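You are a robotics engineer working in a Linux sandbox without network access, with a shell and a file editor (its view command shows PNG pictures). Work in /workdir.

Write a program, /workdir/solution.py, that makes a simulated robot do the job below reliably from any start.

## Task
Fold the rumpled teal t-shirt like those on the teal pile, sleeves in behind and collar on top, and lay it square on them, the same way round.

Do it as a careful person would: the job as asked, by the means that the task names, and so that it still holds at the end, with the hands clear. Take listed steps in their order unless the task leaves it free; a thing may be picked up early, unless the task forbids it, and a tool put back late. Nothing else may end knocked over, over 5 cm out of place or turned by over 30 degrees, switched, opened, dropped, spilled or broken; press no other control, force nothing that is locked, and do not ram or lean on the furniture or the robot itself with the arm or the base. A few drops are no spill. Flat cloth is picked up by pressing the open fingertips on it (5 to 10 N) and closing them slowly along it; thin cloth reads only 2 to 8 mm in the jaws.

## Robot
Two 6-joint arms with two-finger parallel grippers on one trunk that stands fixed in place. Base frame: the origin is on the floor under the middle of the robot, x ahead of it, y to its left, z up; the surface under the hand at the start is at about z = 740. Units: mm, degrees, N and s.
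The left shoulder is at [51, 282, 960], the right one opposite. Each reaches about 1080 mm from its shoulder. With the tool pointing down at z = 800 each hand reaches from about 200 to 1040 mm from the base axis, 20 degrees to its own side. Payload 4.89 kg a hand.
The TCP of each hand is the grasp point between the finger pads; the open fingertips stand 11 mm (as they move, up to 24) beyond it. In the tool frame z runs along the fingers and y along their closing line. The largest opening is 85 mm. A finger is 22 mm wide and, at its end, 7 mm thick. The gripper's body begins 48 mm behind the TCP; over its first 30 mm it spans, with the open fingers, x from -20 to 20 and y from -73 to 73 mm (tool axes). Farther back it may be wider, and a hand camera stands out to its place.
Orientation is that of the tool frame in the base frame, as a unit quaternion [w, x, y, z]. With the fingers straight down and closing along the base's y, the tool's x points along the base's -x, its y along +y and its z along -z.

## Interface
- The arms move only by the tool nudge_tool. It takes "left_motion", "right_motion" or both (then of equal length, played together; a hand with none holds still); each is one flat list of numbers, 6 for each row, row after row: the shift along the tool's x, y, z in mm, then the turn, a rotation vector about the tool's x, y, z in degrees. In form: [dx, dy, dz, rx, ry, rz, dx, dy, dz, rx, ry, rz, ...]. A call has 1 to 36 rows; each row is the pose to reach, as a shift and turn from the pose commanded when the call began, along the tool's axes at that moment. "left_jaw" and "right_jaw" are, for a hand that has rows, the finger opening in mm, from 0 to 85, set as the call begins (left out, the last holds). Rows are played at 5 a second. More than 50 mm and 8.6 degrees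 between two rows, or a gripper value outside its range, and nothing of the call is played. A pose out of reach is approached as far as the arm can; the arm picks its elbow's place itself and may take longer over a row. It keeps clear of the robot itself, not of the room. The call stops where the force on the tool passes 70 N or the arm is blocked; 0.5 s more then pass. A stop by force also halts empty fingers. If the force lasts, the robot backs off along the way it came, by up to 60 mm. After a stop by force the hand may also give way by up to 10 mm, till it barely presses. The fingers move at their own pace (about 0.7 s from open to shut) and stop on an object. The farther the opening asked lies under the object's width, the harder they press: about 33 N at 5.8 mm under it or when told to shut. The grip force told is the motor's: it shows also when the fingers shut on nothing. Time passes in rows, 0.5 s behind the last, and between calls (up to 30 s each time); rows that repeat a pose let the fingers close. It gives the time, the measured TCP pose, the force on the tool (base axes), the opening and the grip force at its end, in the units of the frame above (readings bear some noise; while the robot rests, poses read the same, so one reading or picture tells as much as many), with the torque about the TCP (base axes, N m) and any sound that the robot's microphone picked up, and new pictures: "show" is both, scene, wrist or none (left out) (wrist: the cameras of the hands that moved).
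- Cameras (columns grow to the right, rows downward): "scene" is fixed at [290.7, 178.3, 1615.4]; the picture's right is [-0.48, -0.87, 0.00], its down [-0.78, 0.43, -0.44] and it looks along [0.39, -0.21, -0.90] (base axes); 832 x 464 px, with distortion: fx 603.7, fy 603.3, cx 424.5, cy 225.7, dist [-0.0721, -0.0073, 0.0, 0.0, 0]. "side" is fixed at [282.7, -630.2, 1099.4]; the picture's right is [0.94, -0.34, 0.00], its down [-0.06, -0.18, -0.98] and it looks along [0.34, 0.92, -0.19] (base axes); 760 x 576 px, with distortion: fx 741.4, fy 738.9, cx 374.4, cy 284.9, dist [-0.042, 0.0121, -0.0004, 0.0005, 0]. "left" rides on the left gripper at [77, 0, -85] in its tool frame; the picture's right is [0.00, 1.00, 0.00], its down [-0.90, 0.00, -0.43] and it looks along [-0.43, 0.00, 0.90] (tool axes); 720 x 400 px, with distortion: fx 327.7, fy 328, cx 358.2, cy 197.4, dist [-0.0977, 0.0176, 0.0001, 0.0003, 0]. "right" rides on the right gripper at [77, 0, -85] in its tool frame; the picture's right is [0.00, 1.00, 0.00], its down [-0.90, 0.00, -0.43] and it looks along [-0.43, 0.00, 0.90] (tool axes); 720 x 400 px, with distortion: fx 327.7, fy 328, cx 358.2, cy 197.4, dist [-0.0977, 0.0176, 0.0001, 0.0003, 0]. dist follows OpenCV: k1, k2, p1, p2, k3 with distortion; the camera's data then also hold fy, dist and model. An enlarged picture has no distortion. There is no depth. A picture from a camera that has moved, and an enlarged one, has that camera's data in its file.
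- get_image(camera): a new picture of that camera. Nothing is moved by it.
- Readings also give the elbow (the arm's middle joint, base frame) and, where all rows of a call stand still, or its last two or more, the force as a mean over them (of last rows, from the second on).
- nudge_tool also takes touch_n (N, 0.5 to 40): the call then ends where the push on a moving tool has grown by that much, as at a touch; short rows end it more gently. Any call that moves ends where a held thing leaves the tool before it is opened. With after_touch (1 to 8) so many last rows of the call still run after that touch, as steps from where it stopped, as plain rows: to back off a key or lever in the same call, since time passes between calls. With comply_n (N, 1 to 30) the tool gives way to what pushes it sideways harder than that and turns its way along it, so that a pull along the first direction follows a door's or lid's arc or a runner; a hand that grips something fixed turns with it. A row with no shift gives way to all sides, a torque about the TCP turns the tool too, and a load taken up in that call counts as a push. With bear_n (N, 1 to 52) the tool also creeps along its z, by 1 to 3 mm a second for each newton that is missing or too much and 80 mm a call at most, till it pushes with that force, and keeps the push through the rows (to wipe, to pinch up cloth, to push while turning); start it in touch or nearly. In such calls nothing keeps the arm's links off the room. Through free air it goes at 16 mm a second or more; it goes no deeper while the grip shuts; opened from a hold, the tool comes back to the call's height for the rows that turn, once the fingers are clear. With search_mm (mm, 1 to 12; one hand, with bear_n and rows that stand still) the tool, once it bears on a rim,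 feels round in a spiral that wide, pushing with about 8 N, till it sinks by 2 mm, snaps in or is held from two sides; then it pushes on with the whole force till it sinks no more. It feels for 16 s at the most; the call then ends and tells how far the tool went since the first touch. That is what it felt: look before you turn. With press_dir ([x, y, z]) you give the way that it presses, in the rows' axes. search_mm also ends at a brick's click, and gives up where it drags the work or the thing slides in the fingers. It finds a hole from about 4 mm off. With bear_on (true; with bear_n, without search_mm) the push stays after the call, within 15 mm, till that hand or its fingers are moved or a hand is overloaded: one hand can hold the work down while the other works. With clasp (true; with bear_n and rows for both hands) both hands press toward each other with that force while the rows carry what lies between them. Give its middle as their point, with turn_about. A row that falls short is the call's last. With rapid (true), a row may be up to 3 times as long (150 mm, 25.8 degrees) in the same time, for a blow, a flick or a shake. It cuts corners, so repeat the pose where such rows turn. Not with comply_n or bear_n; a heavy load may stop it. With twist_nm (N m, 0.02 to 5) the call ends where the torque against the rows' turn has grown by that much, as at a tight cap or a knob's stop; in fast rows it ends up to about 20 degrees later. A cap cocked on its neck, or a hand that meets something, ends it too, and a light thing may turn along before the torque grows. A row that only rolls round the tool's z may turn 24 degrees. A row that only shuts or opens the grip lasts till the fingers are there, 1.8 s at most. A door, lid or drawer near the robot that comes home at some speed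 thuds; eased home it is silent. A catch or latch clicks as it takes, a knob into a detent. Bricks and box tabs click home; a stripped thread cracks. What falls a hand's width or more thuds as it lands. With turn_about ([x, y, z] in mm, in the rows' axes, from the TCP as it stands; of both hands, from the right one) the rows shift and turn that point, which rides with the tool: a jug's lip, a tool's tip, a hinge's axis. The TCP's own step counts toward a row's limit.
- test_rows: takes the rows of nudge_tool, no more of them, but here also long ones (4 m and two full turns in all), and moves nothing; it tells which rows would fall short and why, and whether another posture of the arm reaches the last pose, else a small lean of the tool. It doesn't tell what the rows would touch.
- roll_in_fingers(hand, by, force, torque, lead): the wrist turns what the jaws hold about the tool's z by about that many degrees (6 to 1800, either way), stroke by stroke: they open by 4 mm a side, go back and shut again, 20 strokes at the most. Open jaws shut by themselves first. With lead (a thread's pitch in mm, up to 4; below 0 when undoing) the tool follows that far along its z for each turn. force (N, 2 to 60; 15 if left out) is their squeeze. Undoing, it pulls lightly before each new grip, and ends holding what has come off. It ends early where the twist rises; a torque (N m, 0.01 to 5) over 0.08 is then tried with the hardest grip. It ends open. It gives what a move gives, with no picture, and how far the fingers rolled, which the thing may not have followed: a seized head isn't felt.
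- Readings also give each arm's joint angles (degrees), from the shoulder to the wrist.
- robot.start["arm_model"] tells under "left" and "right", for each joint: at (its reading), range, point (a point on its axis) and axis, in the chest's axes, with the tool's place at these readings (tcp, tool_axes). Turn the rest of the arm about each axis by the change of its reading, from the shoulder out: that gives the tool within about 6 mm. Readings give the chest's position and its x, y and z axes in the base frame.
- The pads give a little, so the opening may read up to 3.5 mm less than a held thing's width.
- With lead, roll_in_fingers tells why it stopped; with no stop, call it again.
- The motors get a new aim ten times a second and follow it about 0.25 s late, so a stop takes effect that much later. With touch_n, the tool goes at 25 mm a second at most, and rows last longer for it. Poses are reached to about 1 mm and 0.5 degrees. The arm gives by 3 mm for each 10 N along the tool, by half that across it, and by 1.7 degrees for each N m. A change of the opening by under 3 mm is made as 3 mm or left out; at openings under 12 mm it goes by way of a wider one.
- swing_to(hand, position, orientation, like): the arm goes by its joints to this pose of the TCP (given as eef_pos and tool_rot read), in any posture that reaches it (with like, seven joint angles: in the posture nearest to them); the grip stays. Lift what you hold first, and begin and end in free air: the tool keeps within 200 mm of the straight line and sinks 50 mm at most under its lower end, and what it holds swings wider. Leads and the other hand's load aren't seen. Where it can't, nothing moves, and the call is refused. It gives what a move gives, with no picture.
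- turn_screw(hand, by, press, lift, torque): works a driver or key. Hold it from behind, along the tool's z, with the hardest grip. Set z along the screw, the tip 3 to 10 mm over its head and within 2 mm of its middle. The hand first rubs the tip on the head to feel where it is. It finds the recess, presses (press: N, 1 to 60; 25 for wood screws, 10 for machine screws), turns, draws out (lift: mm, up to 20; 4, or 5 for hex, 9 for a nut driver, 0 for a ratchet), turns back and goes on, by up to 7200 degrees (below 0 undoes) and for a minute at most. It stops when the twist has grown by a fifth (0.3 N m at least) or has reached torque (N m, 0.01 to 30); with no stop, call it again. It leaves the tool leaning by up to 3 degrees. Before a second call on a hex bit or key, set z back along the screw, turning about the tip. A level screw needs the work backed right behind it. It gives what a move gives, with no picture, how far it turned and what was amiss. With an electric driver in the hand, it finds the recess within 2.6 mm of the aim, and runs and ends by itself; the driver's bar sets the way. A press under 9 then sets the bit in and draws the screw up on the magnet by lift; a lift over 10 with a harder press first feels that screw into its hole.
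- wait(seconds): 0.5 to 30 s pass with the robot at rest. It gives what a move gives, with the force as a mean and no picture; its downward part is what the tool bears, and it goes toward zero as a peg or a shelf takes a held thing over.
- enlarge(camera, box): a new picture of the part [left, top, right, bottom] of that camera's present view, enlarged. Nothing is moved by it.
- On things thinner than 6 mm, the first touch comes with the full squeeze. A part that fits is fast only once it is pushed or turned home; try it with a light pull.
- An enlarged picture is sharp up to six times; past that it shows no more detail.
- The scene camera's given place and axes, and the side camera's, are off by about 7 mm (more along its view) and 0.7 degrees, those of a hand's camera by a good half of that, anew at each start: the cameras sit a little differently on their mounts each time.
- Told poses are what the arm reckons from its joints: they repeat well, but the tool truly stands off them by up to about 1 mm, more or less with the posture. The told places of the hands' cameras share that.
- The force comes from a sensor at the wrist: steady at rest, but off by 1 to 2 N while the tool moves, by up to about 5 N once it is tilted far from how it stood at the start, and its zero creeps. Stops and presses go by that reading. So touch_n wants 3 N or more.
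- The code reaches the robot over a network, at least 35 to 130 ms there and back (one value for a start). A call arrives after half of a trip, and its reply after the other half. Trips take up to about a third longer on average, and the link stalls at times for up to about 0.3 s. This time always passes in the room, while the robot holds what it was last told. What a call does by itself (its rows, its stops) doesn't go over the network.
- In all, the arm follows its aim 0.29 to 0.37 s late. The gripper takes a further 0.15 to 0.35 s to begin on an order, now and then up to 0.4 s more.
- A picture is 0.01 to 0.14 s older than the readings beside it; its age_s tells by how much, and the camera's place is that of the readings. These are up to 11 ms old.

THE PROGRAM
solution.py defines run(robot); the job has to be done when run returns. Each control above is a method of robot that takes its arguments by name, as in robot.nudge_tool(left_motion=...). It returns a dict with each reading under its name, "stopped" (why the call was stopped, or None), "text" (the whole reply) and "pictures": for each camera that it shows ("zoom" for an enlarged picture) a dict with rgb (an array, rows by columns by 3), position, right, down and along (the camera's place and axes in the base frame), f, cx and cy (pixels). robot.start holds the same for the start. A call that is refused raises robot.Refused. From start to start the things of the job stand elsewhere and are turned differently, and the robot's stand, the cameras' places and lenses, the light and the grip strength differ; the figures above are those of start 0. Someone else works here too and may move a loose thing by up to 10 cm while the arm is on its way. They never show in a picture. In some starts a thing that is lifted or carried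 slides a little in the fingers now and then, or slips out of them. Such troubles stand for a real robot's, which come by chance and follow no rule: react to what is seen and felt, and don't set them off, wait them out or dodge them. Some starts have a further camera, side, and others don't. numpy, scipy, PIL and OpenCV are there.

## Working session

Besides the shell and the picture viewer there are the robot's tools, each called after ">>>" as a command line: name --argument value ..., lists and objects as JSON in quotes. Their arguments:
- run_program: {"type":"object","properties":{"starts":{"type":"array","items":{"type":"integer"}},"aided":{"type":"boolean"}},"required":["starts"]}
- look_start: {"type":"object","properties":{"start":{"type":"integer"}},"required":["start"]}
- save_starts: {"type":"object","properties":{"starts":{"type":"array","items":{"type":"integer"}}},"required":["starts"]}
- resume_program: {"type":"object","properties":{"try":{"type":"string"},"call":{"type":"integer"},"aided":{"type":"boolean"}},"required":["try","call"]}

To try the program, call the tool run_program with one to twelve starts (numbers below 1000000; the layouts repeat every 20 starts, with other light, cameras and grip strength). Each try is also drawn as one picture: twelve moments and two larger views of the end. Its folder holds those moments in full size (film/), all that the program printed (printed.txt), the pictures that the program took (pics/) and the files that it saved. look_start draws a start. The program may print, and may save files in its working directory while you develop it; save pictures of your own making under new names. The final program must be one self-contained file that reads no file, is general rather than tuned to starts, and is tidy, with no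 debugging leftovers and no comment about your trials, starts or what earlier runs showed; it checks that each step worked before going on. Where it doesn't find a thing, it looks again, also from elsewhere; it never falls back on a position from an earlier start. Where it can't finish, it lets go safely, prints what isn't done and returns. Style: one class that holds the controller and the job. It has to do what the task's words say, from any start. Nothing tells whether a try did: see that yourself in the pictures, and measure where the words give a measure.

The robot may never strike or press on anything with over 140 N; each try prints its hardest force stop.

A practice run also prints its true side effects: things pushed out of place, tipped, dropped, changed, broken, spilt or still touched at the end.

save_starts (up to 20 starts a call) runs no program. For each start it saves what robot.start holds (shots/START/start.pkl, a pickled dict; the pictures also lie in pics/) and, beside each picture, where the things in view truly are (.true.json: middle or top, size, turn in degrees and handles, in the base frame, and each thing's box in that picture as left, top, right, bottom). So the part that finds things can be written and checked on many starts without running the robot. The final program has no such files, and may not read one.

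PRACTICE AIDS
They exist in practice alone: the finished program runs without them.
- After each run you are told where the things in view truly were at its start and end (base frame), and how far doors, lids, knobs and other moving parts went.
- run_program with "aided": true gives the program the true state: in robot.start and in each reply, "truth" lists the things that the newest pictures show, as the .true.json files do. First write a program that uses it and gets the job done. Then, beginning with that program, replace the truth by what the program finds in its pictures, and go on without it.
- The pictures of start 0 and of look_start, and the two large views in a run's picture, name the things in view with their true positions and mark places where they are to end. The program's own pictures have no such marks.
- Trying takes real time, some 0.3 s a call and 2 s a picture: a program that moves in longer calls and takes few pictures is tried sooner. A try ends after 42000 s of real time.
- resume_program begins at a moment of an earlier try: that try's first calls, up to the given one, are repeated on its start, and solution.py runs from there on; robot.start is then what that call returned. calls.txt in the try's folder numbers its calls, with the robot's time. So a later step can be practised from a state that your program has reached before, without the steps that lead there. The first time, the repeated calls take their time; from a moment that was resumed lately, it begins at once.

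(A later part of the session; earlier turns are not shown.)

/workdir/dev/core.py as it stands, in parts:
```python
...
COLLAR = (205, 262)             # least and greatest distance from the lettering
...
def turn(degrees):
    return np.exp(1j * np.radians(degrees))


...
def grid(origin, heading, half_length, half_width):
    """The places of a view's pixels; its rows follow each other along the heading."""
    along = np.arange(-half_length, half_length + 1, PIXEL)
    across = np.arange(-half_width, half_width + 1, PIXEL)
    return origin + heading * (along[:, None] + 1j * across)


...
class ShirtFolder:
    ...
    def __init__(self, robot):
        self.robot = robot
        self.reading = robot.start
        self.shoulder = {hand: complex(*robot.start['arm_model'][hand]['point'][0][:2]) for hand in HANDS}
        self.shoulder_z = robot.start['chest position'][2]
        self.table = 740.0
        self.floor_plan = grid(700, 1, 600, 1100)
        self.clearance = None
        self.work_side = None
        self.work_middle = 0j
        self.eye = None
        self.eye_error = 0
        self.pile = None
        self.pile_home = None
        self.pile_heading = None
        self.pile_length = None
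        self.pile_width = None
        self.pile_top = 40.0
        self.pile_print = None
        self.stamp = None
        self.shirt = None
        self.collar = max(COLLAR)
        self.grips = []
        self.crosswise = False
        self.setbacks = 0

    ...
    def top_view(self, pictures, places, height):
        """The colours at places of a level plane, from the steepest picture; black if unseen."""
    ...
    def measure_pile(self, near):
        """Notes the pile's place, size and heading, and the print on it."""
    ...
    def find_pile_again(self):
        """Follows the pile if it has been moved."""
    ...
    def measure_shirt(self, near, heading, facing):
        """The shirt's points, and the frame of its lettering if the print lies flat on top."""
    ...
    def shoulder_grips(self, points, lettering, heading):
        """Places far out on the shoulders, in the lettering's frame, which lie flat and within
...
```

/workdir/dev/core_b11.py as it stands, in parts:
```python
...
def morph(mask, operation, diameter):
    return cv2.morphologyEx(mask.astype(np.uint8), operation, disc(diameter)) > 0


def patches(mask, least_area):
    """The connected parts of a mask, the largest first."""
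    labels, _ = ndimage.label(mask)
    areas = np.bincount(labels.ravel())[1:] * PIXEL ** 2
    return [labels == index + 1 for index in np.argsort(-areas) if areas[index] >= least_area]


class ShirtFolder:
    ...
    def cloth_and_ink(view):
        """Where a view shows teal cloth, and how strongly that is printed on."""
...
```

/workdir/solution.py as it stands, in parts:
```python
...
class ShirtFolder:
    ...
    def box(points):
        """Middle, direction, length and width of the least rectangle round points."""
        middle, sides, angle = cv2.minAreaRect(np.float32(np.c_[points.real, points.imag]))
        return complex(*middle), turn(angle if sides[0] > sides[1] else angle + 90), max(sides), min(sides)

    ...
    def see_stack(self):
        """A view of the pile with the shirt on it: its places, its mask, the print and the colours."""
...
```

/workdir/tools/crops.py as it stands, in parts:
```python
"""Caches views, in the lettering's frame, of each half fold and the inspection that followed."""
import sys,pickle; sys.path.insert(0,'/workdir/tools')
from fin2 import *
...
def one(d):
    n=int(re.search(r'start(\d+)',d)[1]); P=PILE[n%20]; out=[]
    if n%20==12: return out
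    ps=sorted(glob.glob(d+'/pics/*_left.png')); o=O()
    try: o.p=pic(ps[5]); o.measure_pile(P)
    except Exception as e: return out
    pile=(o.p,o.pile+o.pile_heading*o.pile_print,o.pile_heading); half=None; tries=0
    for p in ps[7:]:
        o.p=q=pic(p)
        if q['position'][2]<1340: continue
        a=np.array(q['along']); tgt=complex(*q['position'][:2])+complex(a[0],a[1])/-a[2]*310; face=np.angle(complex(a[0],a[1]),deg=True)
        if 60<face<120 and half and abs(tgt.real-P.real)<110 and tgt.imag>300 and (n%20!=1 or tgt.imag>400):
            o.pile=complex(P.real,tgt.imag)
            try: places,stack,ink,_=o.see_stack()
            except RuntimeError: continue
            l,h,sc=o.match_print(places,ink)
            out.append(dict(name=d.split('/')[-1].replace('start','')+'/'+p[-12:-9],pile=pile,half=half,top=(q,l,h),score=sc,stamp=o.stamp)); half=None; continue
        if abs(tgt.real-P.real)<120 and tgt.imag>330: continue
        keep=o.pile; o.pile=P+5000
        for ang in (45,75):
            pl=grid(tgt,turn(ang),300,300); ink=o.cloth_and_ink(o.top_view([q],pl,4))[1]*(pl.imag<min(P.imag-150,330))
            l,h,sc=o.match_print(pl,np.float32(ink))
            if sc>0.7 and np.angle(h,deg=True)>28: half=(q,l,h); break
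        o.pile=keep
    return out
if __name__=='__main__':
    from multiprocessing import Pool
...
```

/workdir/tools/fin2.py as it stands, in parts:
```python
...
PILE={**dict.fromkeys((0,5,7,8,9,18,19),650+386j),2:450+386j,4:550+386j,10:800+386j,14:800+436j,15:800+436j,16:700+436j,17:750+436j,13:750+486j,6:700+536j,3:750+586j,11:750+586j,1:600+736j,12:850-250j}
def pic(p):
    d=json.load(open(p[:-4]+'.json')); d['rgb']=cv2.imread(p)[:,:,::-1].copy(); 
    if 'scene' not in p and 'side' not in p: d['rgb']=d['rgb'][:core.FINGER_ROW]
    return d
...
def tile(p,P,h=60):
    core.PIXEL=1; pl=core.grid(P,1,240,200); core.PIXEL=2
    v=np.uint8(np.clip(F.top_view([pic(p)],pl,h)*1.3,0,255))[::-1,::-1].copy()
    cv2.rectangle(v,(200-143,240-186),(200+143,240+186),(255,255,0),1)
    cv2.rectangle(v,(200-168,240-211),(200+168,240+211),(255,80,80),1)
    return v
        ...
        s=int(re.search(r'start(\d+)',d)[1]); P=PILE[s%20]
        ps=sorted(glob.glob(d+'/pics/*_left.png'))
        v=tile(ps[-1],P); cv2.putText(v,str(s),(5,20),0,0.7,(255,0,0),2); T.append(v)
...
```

View /workdir/view/a.png

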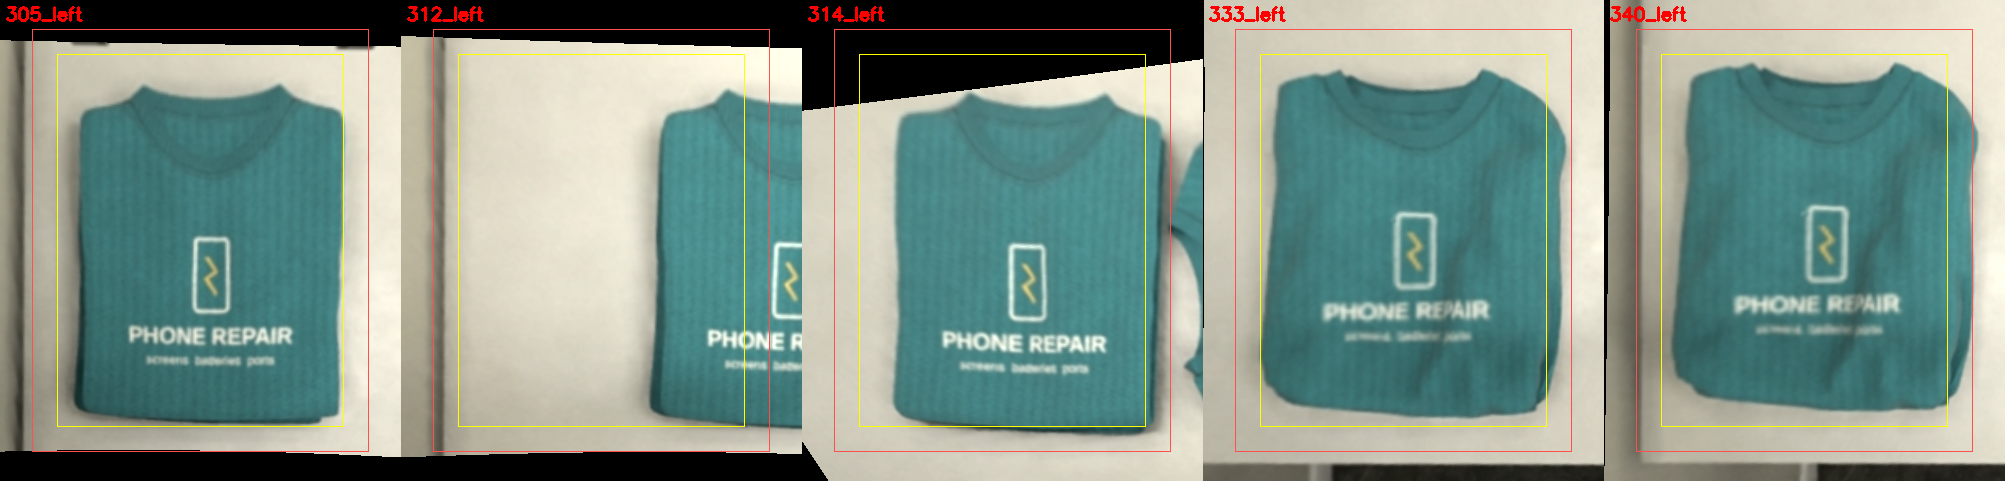

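```bash
cd /workdir; cat > /tmp/v.py <<'E'
import sys; sys.path.insert(0,'/workdir/tools')
from fin2 import *
from core import *
class O(ShirtFolder):
    def __init__(s): s.table=740; s.pile_top=38; s.pile_heading=None; s.eye_error=0; s.work_side=-1; s.collar=262; s.eye='left'; s.shoulder={'left':60+420j,'right':60-420j}
    def look(s,*a,**k): return [s.p]
    def outward(s,*a): return 1
    def match_print(s,*a,**k): s.m=super().match_print(*a,**k); return s.m
T=[]
def do(n,names):
    d='/workdir/runs/017_start%d'%n; P=PILE[n%20]; ps=sorted(glob.glob(d+'/pics/*_left.png')); o=O(); o.p=pic(ps[5]); o.measure_pile(P); o.p=pic(ps[6]); o.find_pile_again()
    for p in ps[7:]:
        q=pic(p)
        if q['position'][2]<1345 or (names and int(p[-12:-9]) not in names): continue
        o.p=q; a=np.array(q['along']); tgt=complex(*q['position'][:2])+complex(a[0],a[1])/-a[2]*310
        best=None
        for ang in (0,45,75,105,180):
            try: pts,fr=o.measure_shirt(tgt,turn(ang),1)
            except RuntimeError: continue
            if not best or o.m[2]>best[0][2]: best=(o.m,pts)
        (l,h,sc),pts=best; local=(pts-l)/h
        fold=np.median([local.real[abs(local.imag-x)<3].min(initial=0) for x in range(-120,121,20)])
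        tips=[local.real[abs(local.imag-x)<40].max(initial=0) for x in (-70,70)]; c=np.clip(tips,*COLLAR).mean()
        g=o.shoulder_grips(pts,l,h)
        print(n,p[-12:-9],np.round(l),round(np.angle(h,deg=True)),'sc %.2f'%sc,'L %d fold %d tips'%(c-fold,fold),np.round(tips),g and {k:complex(np.round(v)) for k,v in g.items()},'pile',round(o.pile_length))
        core.PIXEL=1.6; pl=grid(tgt,1,390,380); core.PIXEL=2
        ax=np.arange(-390,391,2.0); pl=tgt+ax[:,None]+1j*ax
        v=np.uint8(np.clip(o.top_view([q],pl,4)*1.3,0,255))[::-1,::-1].copy()
        if g and sc>.6:
            for z in g.values():
                w=l+h*z-tgt; cv2.circle(v,(int(195-w.imag/2),int(195-w.real/2)),4,(255,0,0),-1)
        cv2.putText(v,'%d %s'%(n,p[-12:-9]),(5,20),0,0.6,(255,0,0),2); T.append(v)
do(211,(89,104,117,197,208,277)); do(206,None)
while len(T)%4: T.append(T[0]*0)
cv2.imwrite('/workdir/view/a.png',np.vstack([np.hstack(T[i:i+4]) for i in range(0,len(T),4)])[:,:,::-1])
E
python3 /tmp/v.py
```

```text
211 089 (674+134j) 2 sc 0.97 L 365 fold -106 tips [267. 256.] {'left': (196+192j), 'right': (184-192j)} pile 360
211 104 (699-16j) 77 sc 0.97 L 387 fold -126 tips [262. 260.] {'left': (220+128j), 'right': (213-128j)} pile 360
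211 117 (671-44j) 77 sc 0.90 L 327 fold -74 tips [246. 260.] {'left': (146+172j), 'right': (189-156j)} pile 360
211 197 (683+201j) -7 sc 0.82 L 366 fold -125 tips [251. 232.] {'left': (154+192j), 'right': (192-192j)} pile 360
211 208 (893+166j) 97 sc 0.44 L 330 fold -125 tips [61. 73.] None pile 360
211 277 (460-285j) 32 sc 0.00 L 262 fold 0 tips [467. 606.] None pile 360
206 022 (686+146j) 42 sc 0.45 L 353 fold -148 tips [32. 14.] None pile 360
206 086 (699+73j) 3 sc 0.98 L 377 fold -118 tips [269. 257.] {'left': (187+192j), 'right': (197-192j)} pile 360
206 100 (696-32j) 75 sc 0.97 L 348 fold -93 tips [256. 254.] {'left': (202+156j), 'right': (203-156j)} pile 360
206 111 (678-60j) 78 sc 0.99 L 340 fold -86 tips [247. 265.] {'left': (192+192j), 'right': (191-180j)} pile 360
206 123 (810-326j) 13 sc 0.30 L 255 fold -50 tips [42. 42.] None pile 360
206 129 (704-217j) -153 sc 0.22 L 372 fold -167 tips [99. 40.] None pile 360
206 213 (380-329j) 32 sc 0.00 L 262 fold 0 tips [608. 649.] None pile 360
206 272 (866+328j) 70 sc 0.15 L 359 fold -154 tips [6. 0.] None pile 360
206 328 (683+73j) 0 sc 0.98 L 366 fold -104 tips [272. 276.] {'left': (201+192j), 'right': (195-192j)} pile 360
206 340 (693-42j) 76 sc 0.98 L 363 fold -101 tips [265. 263.] {'left': (208+160j), 'right': (208-160j)} pile 360
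206 342 (402+134j) 32 sc 0.00 L 233 fold 0 tips [311.   0.] None pile 360
206 349 (707+37j) 18 sc 0.40 L 241 fold -27 tips [189. 223.] None pile 360
206 351 (692-42j) 75 sc 0.98 L 362 fold -100 tips [266. 264.] {'left': (207+160j), 'right': (209-160j)} pile 360
206 369 (617+383j) -171 sc 0.38 L 205 fold 0 tips [  0. 113.] None pile 360Traceback (most recent call last):
  File "/tmp/v.py", line 33, in <module>
    do(211,(89,104,117,197,208,277)); do(206,None)
                                      ~~^^^^^^^^^^
  File "/tmp/v.py", line 21, in do
    (l,h,sc),pts=best; local=(pts-l)/h
    ^^^^^^^^^^^^
TypeError: cannot unpack non-iterable NoneType object
```

View /workdir/view/a.png

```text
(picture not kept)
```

```bash
cd /workdir; sed -i 's/do(206,None)/do(206,(86,100,111,123,129,340))/' /tmp/v.py; python3 /tmp/v.py >/dev/null
```

```text
(no output)
```

View /workdir/view/a.png

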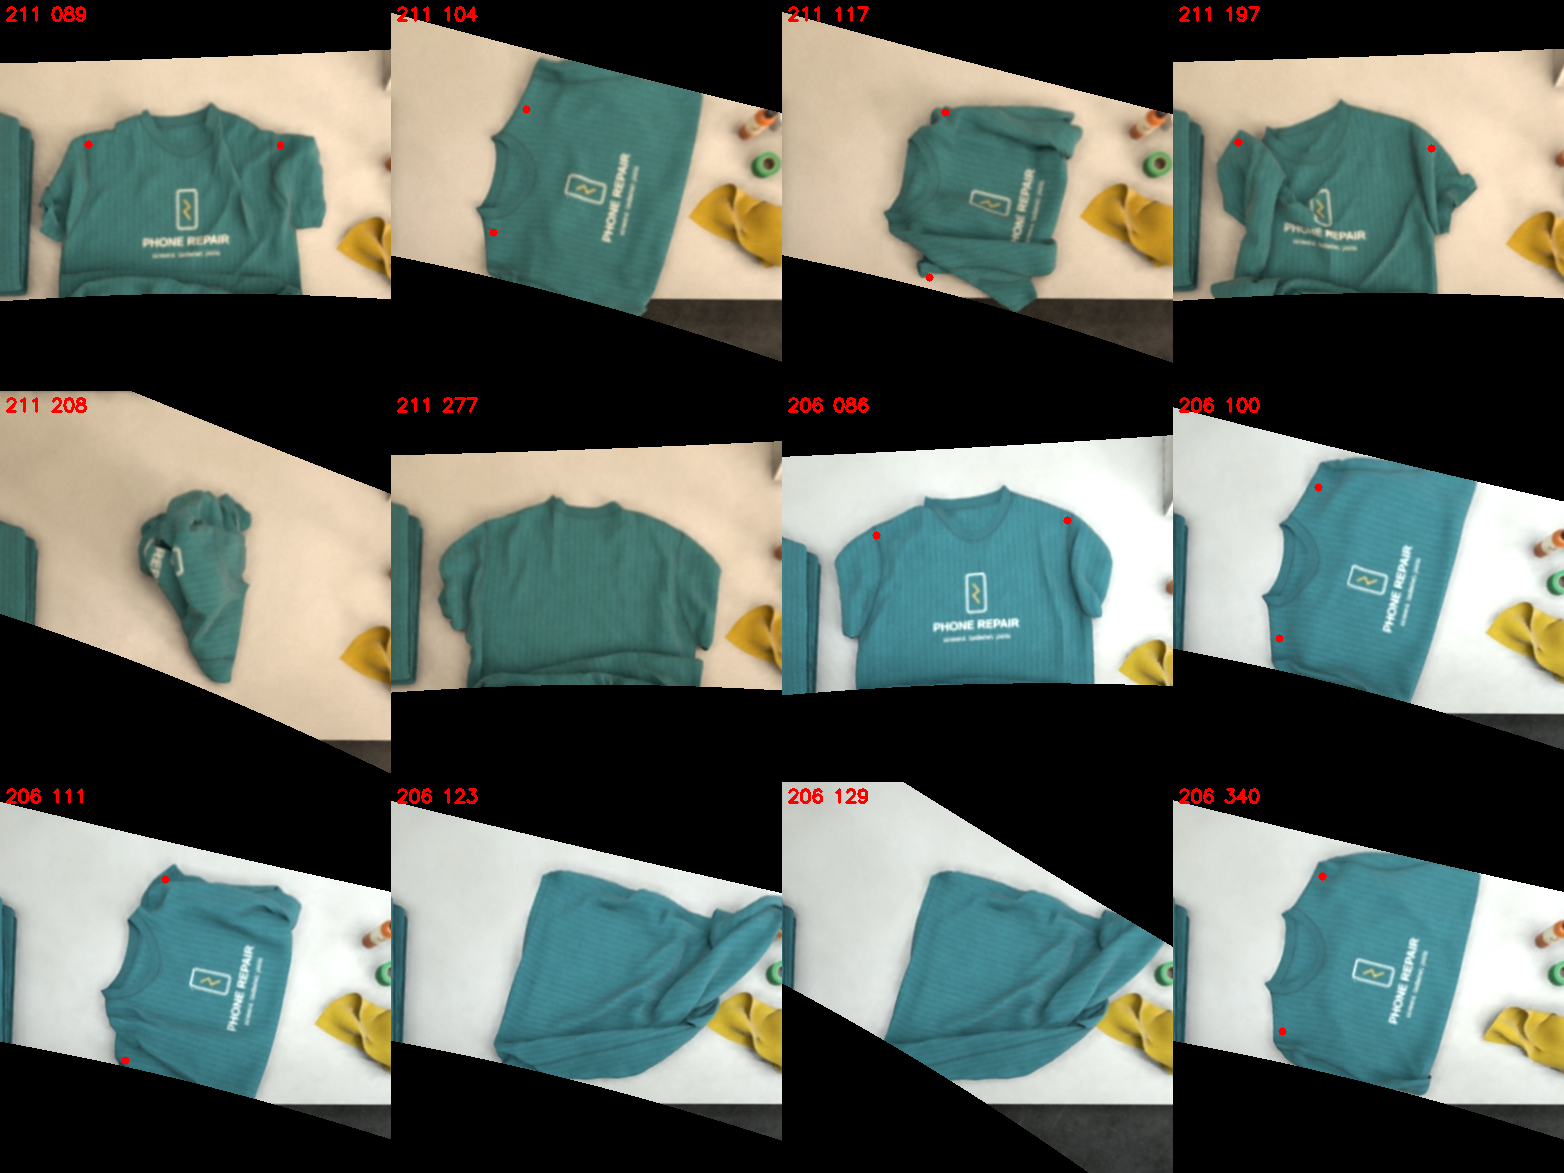

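```bash
cd /workdir; cat > /tmp/w.py <<'E'
import sys; sys.path.insert(0,'/workdir/tools')
from crops import *
from multiprocessing import Pool
def one(d):
    n=int(re.search(r'start(\d+)',d)[1]); P=PILE[n%20]; out=[]
    if n%20==12: return out
    ps=sorted(glob.glob(d+'/pics/*_left.png')); o=O(); o.shoulder={'left':60+420j,'right':60-420j}
    o.p=pic(ps[5]); o.measure_pile(P); o.pile=P+5000
    for p in ps[7:]:
        o.p=q=pic(p)
        if q['position'][2]<1345: continue
        a=np.array(q['along']); tgt=complex(*q['position'][:2])+complex(a[0],a[1])/-a[2]*310
        if abs(tgt.real-P.real)<160 and tgt.imag>min(P.imag,440)-130: continue
        for ang in (75,45):
            pl=grid(tgt,turn(ang),300,400); cloth,ink=o.cloth_and_ink(o.top_view([q],pl,4)); m=pl.imag<P.imag-150
            f=patches(morph(cloth&m,cv2.MORPH_OPEN,8),1500)
            if not f: break
            l,h,sc=o.match_print(pl,np.float32(ink*f[0]))
            if sc>.7 and np.angle(h,deg=True)>28:
                pts=pl[f[0]]; local=(pts-l)/h
                fold=np.median([local.real[abs(local.imag-x)<3].min(initial=0) for x in range(-120,121,20)])
                c=np.clip([local.real[abs(local.imag-x)<40].max(initial=0) for x in (-70,70)],*COLLAR).mean(); g=o.shoulder_grips(pts,l,h)
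                out.append('%s:%+d/%s'%(p[-12:-9],c-fold-o.pile_length,g and int(min(abs(v.imag) for v in g.values())))); break
    return [n]+out
if __name__=='__main__':
    for r in Pool(2).map(one,sorted(glob.glob('/workdir/runs/01[567]_*'))): print(*r)
E
python3 /tmp/w.py; cat > /tmp/v2.py <<'E'
import sys; sys.path.insert(0,'/workdir/tools')
from fin2 import *
T=[]
for p,P in (('015_start195/pics/132',792+381j),('017_start203/pics/136',742+401j),('017_start207/pics/123',641+385j),('015_start191/pics/371',759+417j)):
    v=tile('/workdir/runs/'+p+'_left.png',P); cv2.putText(v,p[9:12],(5,20),0,0.6,(255,0,0),2); T.append(v)
cv2.imwrite('/workdir/view/a.png',np.hstack(T)[:,:,::-1])
E
python3 /tmp/v2.py
```

```text
188 101:+0/192
189 105:-9/192
190 099:+0/160
191 102:-14/148 115:-14/148 230:+16/128 242:+18/124 348:+2/132 359:+2/128

193 103:-14/188 116:-15/192
194 102:+2/172 115:+2/172
195 099:+9/156 112:+10/156 250:+0/152 262:+0/148
196 099:+12/176
197 142:+3/176 155:+1/176
198 099:-14/184
199 101:+8/180
220 121:-1/192 138:+9/188
221 120:-3/152 134:+16/None
222 118:+14/192 135:+11/192
223 121:-12/160 139:+10/164 153:+12/168
224 117:-2/192
225 184:-11/192
226 119:-5/168 133:-3/168
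227 122:-6/188
230 122:+0/172
231 122:-6/160 131:-5/156
234 121:-8/180 138:+14/192 152:+13/192
237 124:+2/168 138:+0/168
200 102:+8/192
201 098:+6/128 111:+7/None
202 386:-6/192
203 103:+4/168 116:+3/168 303:+0/152 314:+20/164
204 097:+10/192
205 098:+1/192
206 100:-11/152 111:-19/180 340:+3/160 351:+2/160
207 099:-5/192 206:-8/176
208 099:+4/192
209 100:+15/192
210 100:+13/164
211 104:+24/124 117:-33/156
```

View /workdir/view/a.png

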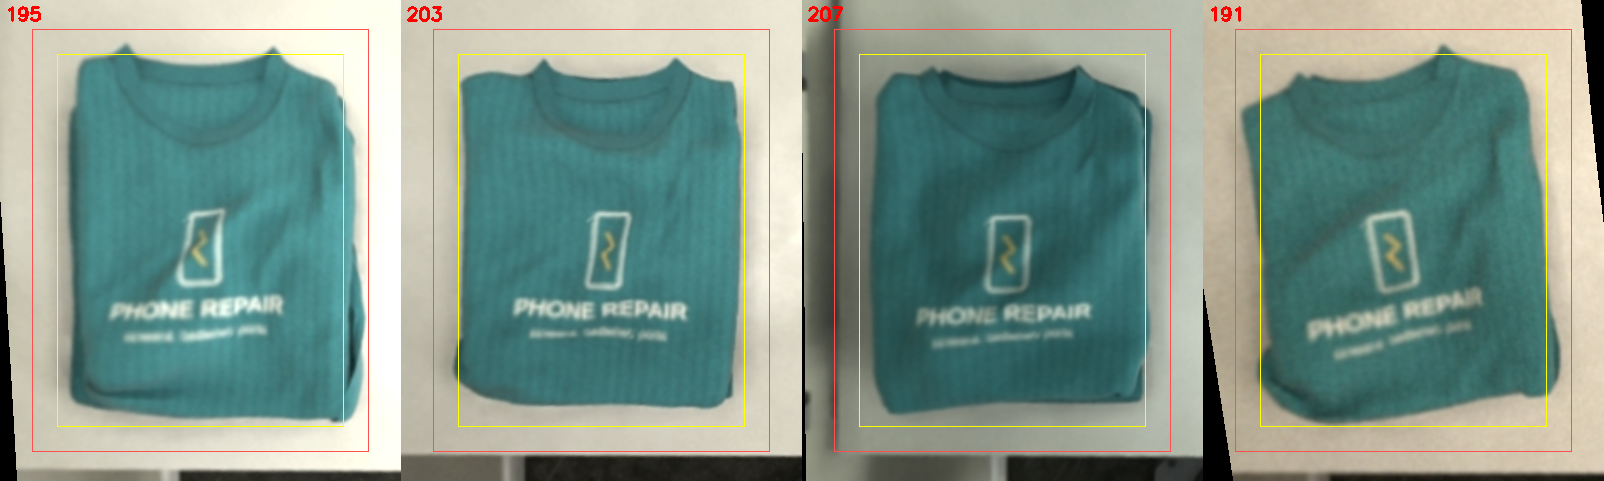

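View /workdir/runs/017_start202/film.png

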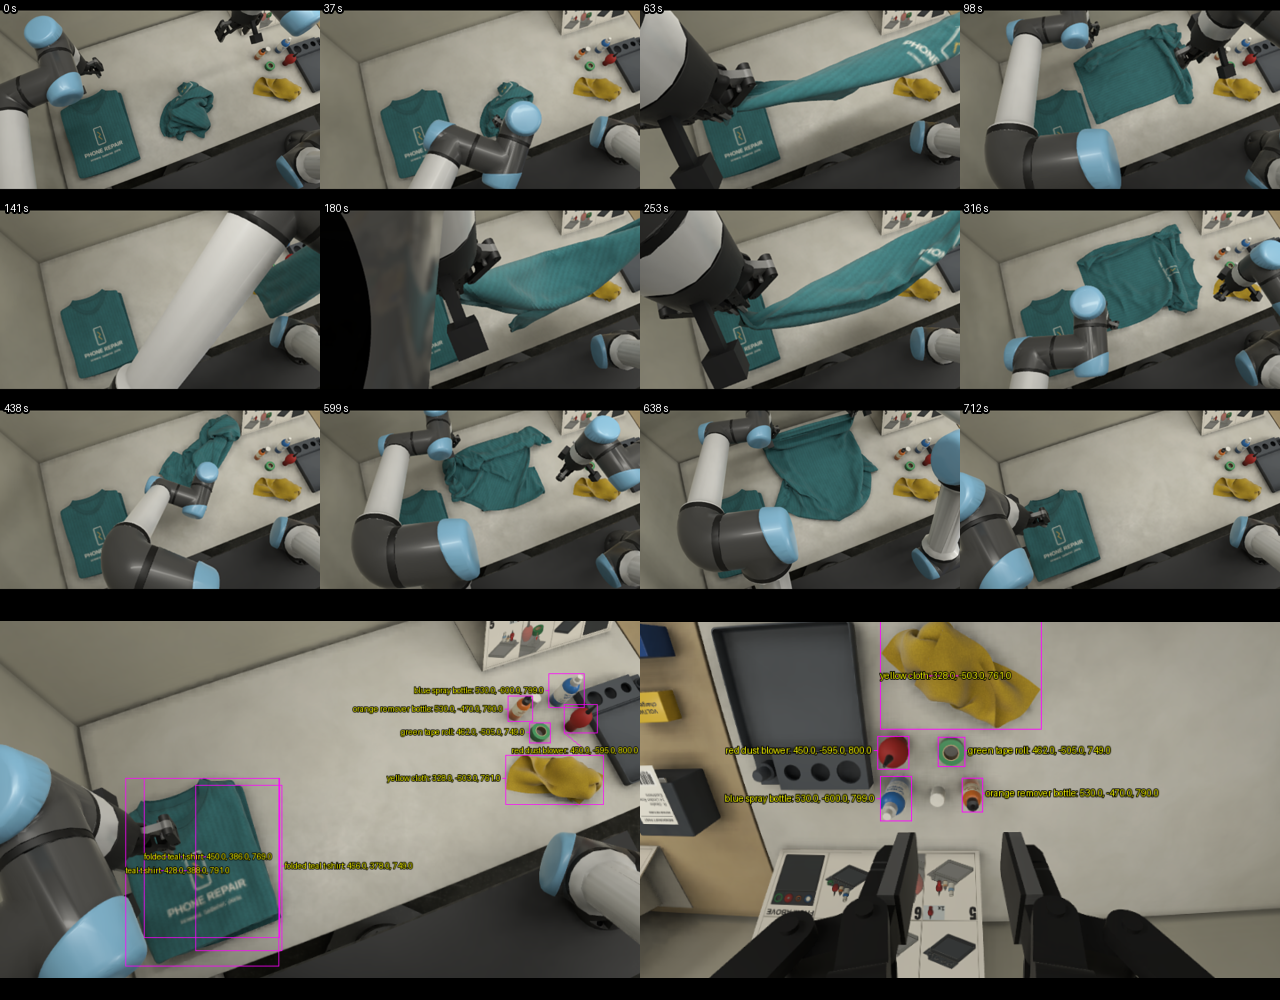

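View /workdir/runs/017_start206/film.png

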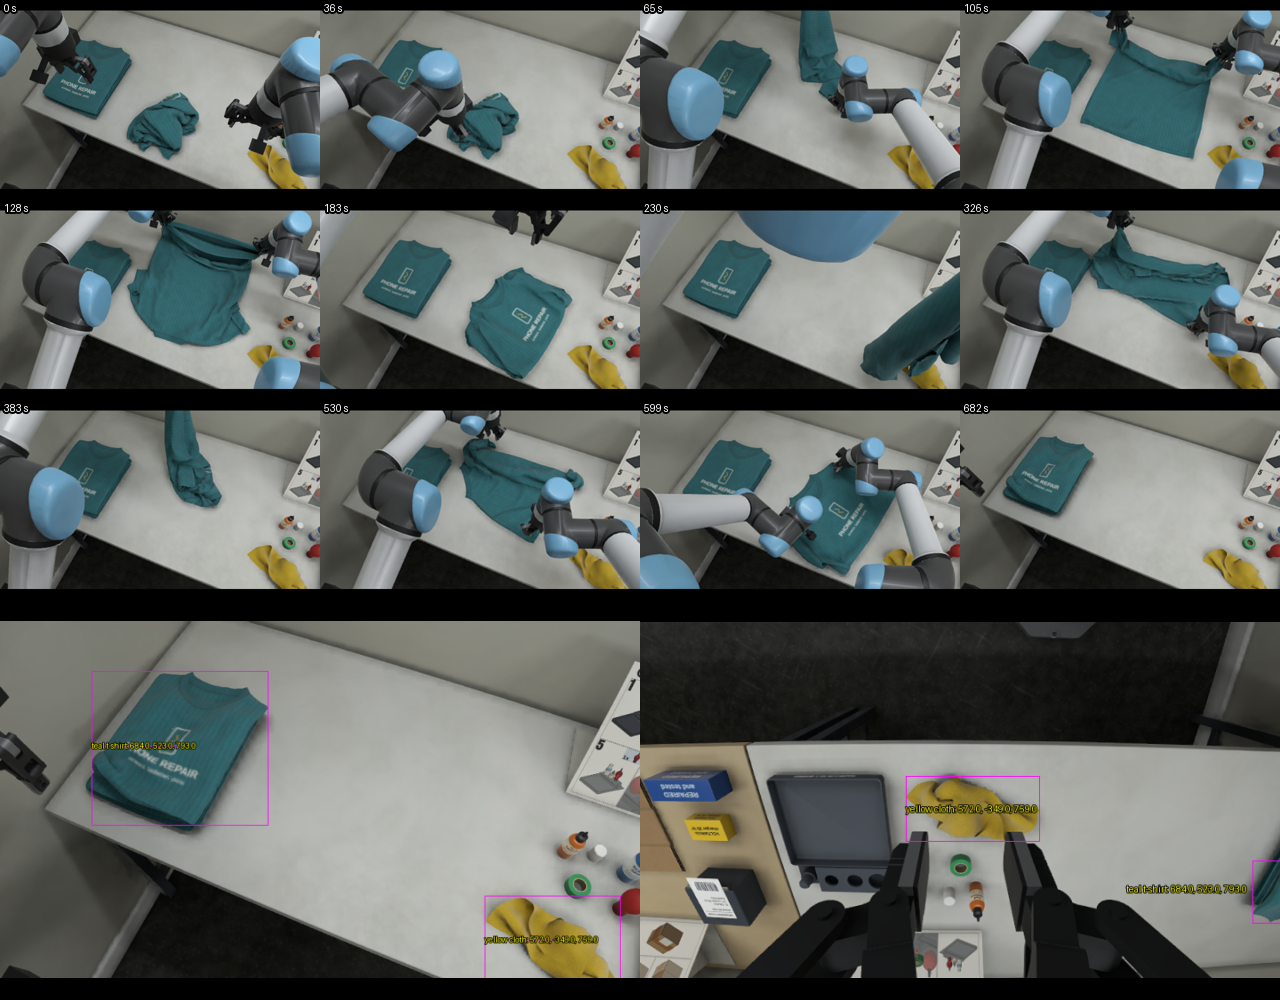

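```bash
cd /workdir; cmp solution.py runs/017_start211/solution.py && echo same-as-tried; grep -n "open(\|import \|truth\|print(" solution.py; cat > /tmp/f.py <<'E'
import sys; sys.path.insert(0,'/workdir/tools')
from crops import *
for n in range(200,211):
    d='/workdir/runs/017_start%d'%n; P=PILE[n%20]; ps=sorted(glob.glob(d+'/pics/*_left.png')); o=O()
    o.p=pic(ps[5]); o.measure_pile(P); size=(o.pile_length,o.pile_width)
    o.p=pic(ps[-1]); places,stack,ink,_=o.see_stack(); _,h,L,W=o.box(places[stack]); l,hh,sc=o.match_print(places,ink)
    print(n,'pile %.0fx%.0f'%size,'stack %.0fx%.0f'%(L,W),'print turned %.1f'%np.angle(hh/o.pile_heading,deg=True),'match %.2f'%sc)
E
python3 /tmp/f.py; for n in 204 200 201 202; do echo $n $(tail -26 runs/017_start$n/calls.txt | awk '{if(p)printf "%.1f%s ",$2-p,($4=="get_image"?"[img]":""); p=$2}'); done
```

```text
same-as-tried
12:import cv2
13:import numpy as np
14:from scipy import ndimage
15:from scipy.spatial.transform import Rotation
506:        lettering, heading, score = self.match_print(places, ink, spread)
518:    def match_print(self, places, ink, spread=30):
587:        *frame, score = self.match_print(places, ink)
1112:        lettering, heading, score = self.match_print(places, ink)
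1130:        print('Setback:', trouble)
1181:            print('Beginning again:', '; '.join(faults))
1185:        print('Not done: ' + '; '.join(faults) if faults else 'The shirt lies folded on the pile.')
200 pile 364x288 stack 362x288 print turned -3.0 match 0.94
201 pile 364x288 stack 372x301 print turned 1.0 match 0.94
202 pile 360x286 stack 352x290 print turned 1.5 match 0.98
203 pile 356x282 stack 347x295 print turned -1.5 match 0.93
204 pile 358x284 stack 369x277 print turned -1.5 match 0.96
205 pile 356x282 stack 348x280 print turned 0.5 match 0.95
206 pile 360x284 stack 356x280 print turned 1.0 match 0.94
207 pile 354x282 stack 342x282 print turned -2.0 match 0.97
208 pile 360x286 stack 361x279 print turned -1.0 match 0.96
209 pile 360x286 stack 373x283 print turned 1.0 match 0.96
210 pile 358x284 stack 369x272 print turned -1.5 match 0.95
204 1.0 5.1 2.0 2.5 0.1[img] 2.2 0.0[img] 2.3 1.3 4.4 4.2 4.1 1.7 2.4 4.0 1.2 1.5 4.1 1.2 1.3 3.9 1.2 1.9 0.1[img] 2.1
200 1.0 0.9 2.3 4.6 0.9 1.0 1.0 5.2 2.1 2.8 0.1[img] 2.1 0.1[img] 2.0 1.4 3.6 3.9 4.4 3.1 2.5 4.2 1.3 2.8 0.1[img] 2.1
201 2.5 2.4 5.7 4.0 4.4 2.7 2.4 4.2 1.3 1.4 4.1 1.3 2.3 4.0 1.2 1.9 0.1[img] 2.0 4.3 4.1 1.4 0.9 1.8 0.1[img] 2.0
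202 2.8 4.4 1.8 0.9 5.2 1.9 2.5 0.1[img] 2.1 0.1[img] 2.4 2.3 3.3 4.1 4.1 1.9 2.2 4.2 1.0 1.5 4.1 1.1 1.9 0.1[img] 2.0
```

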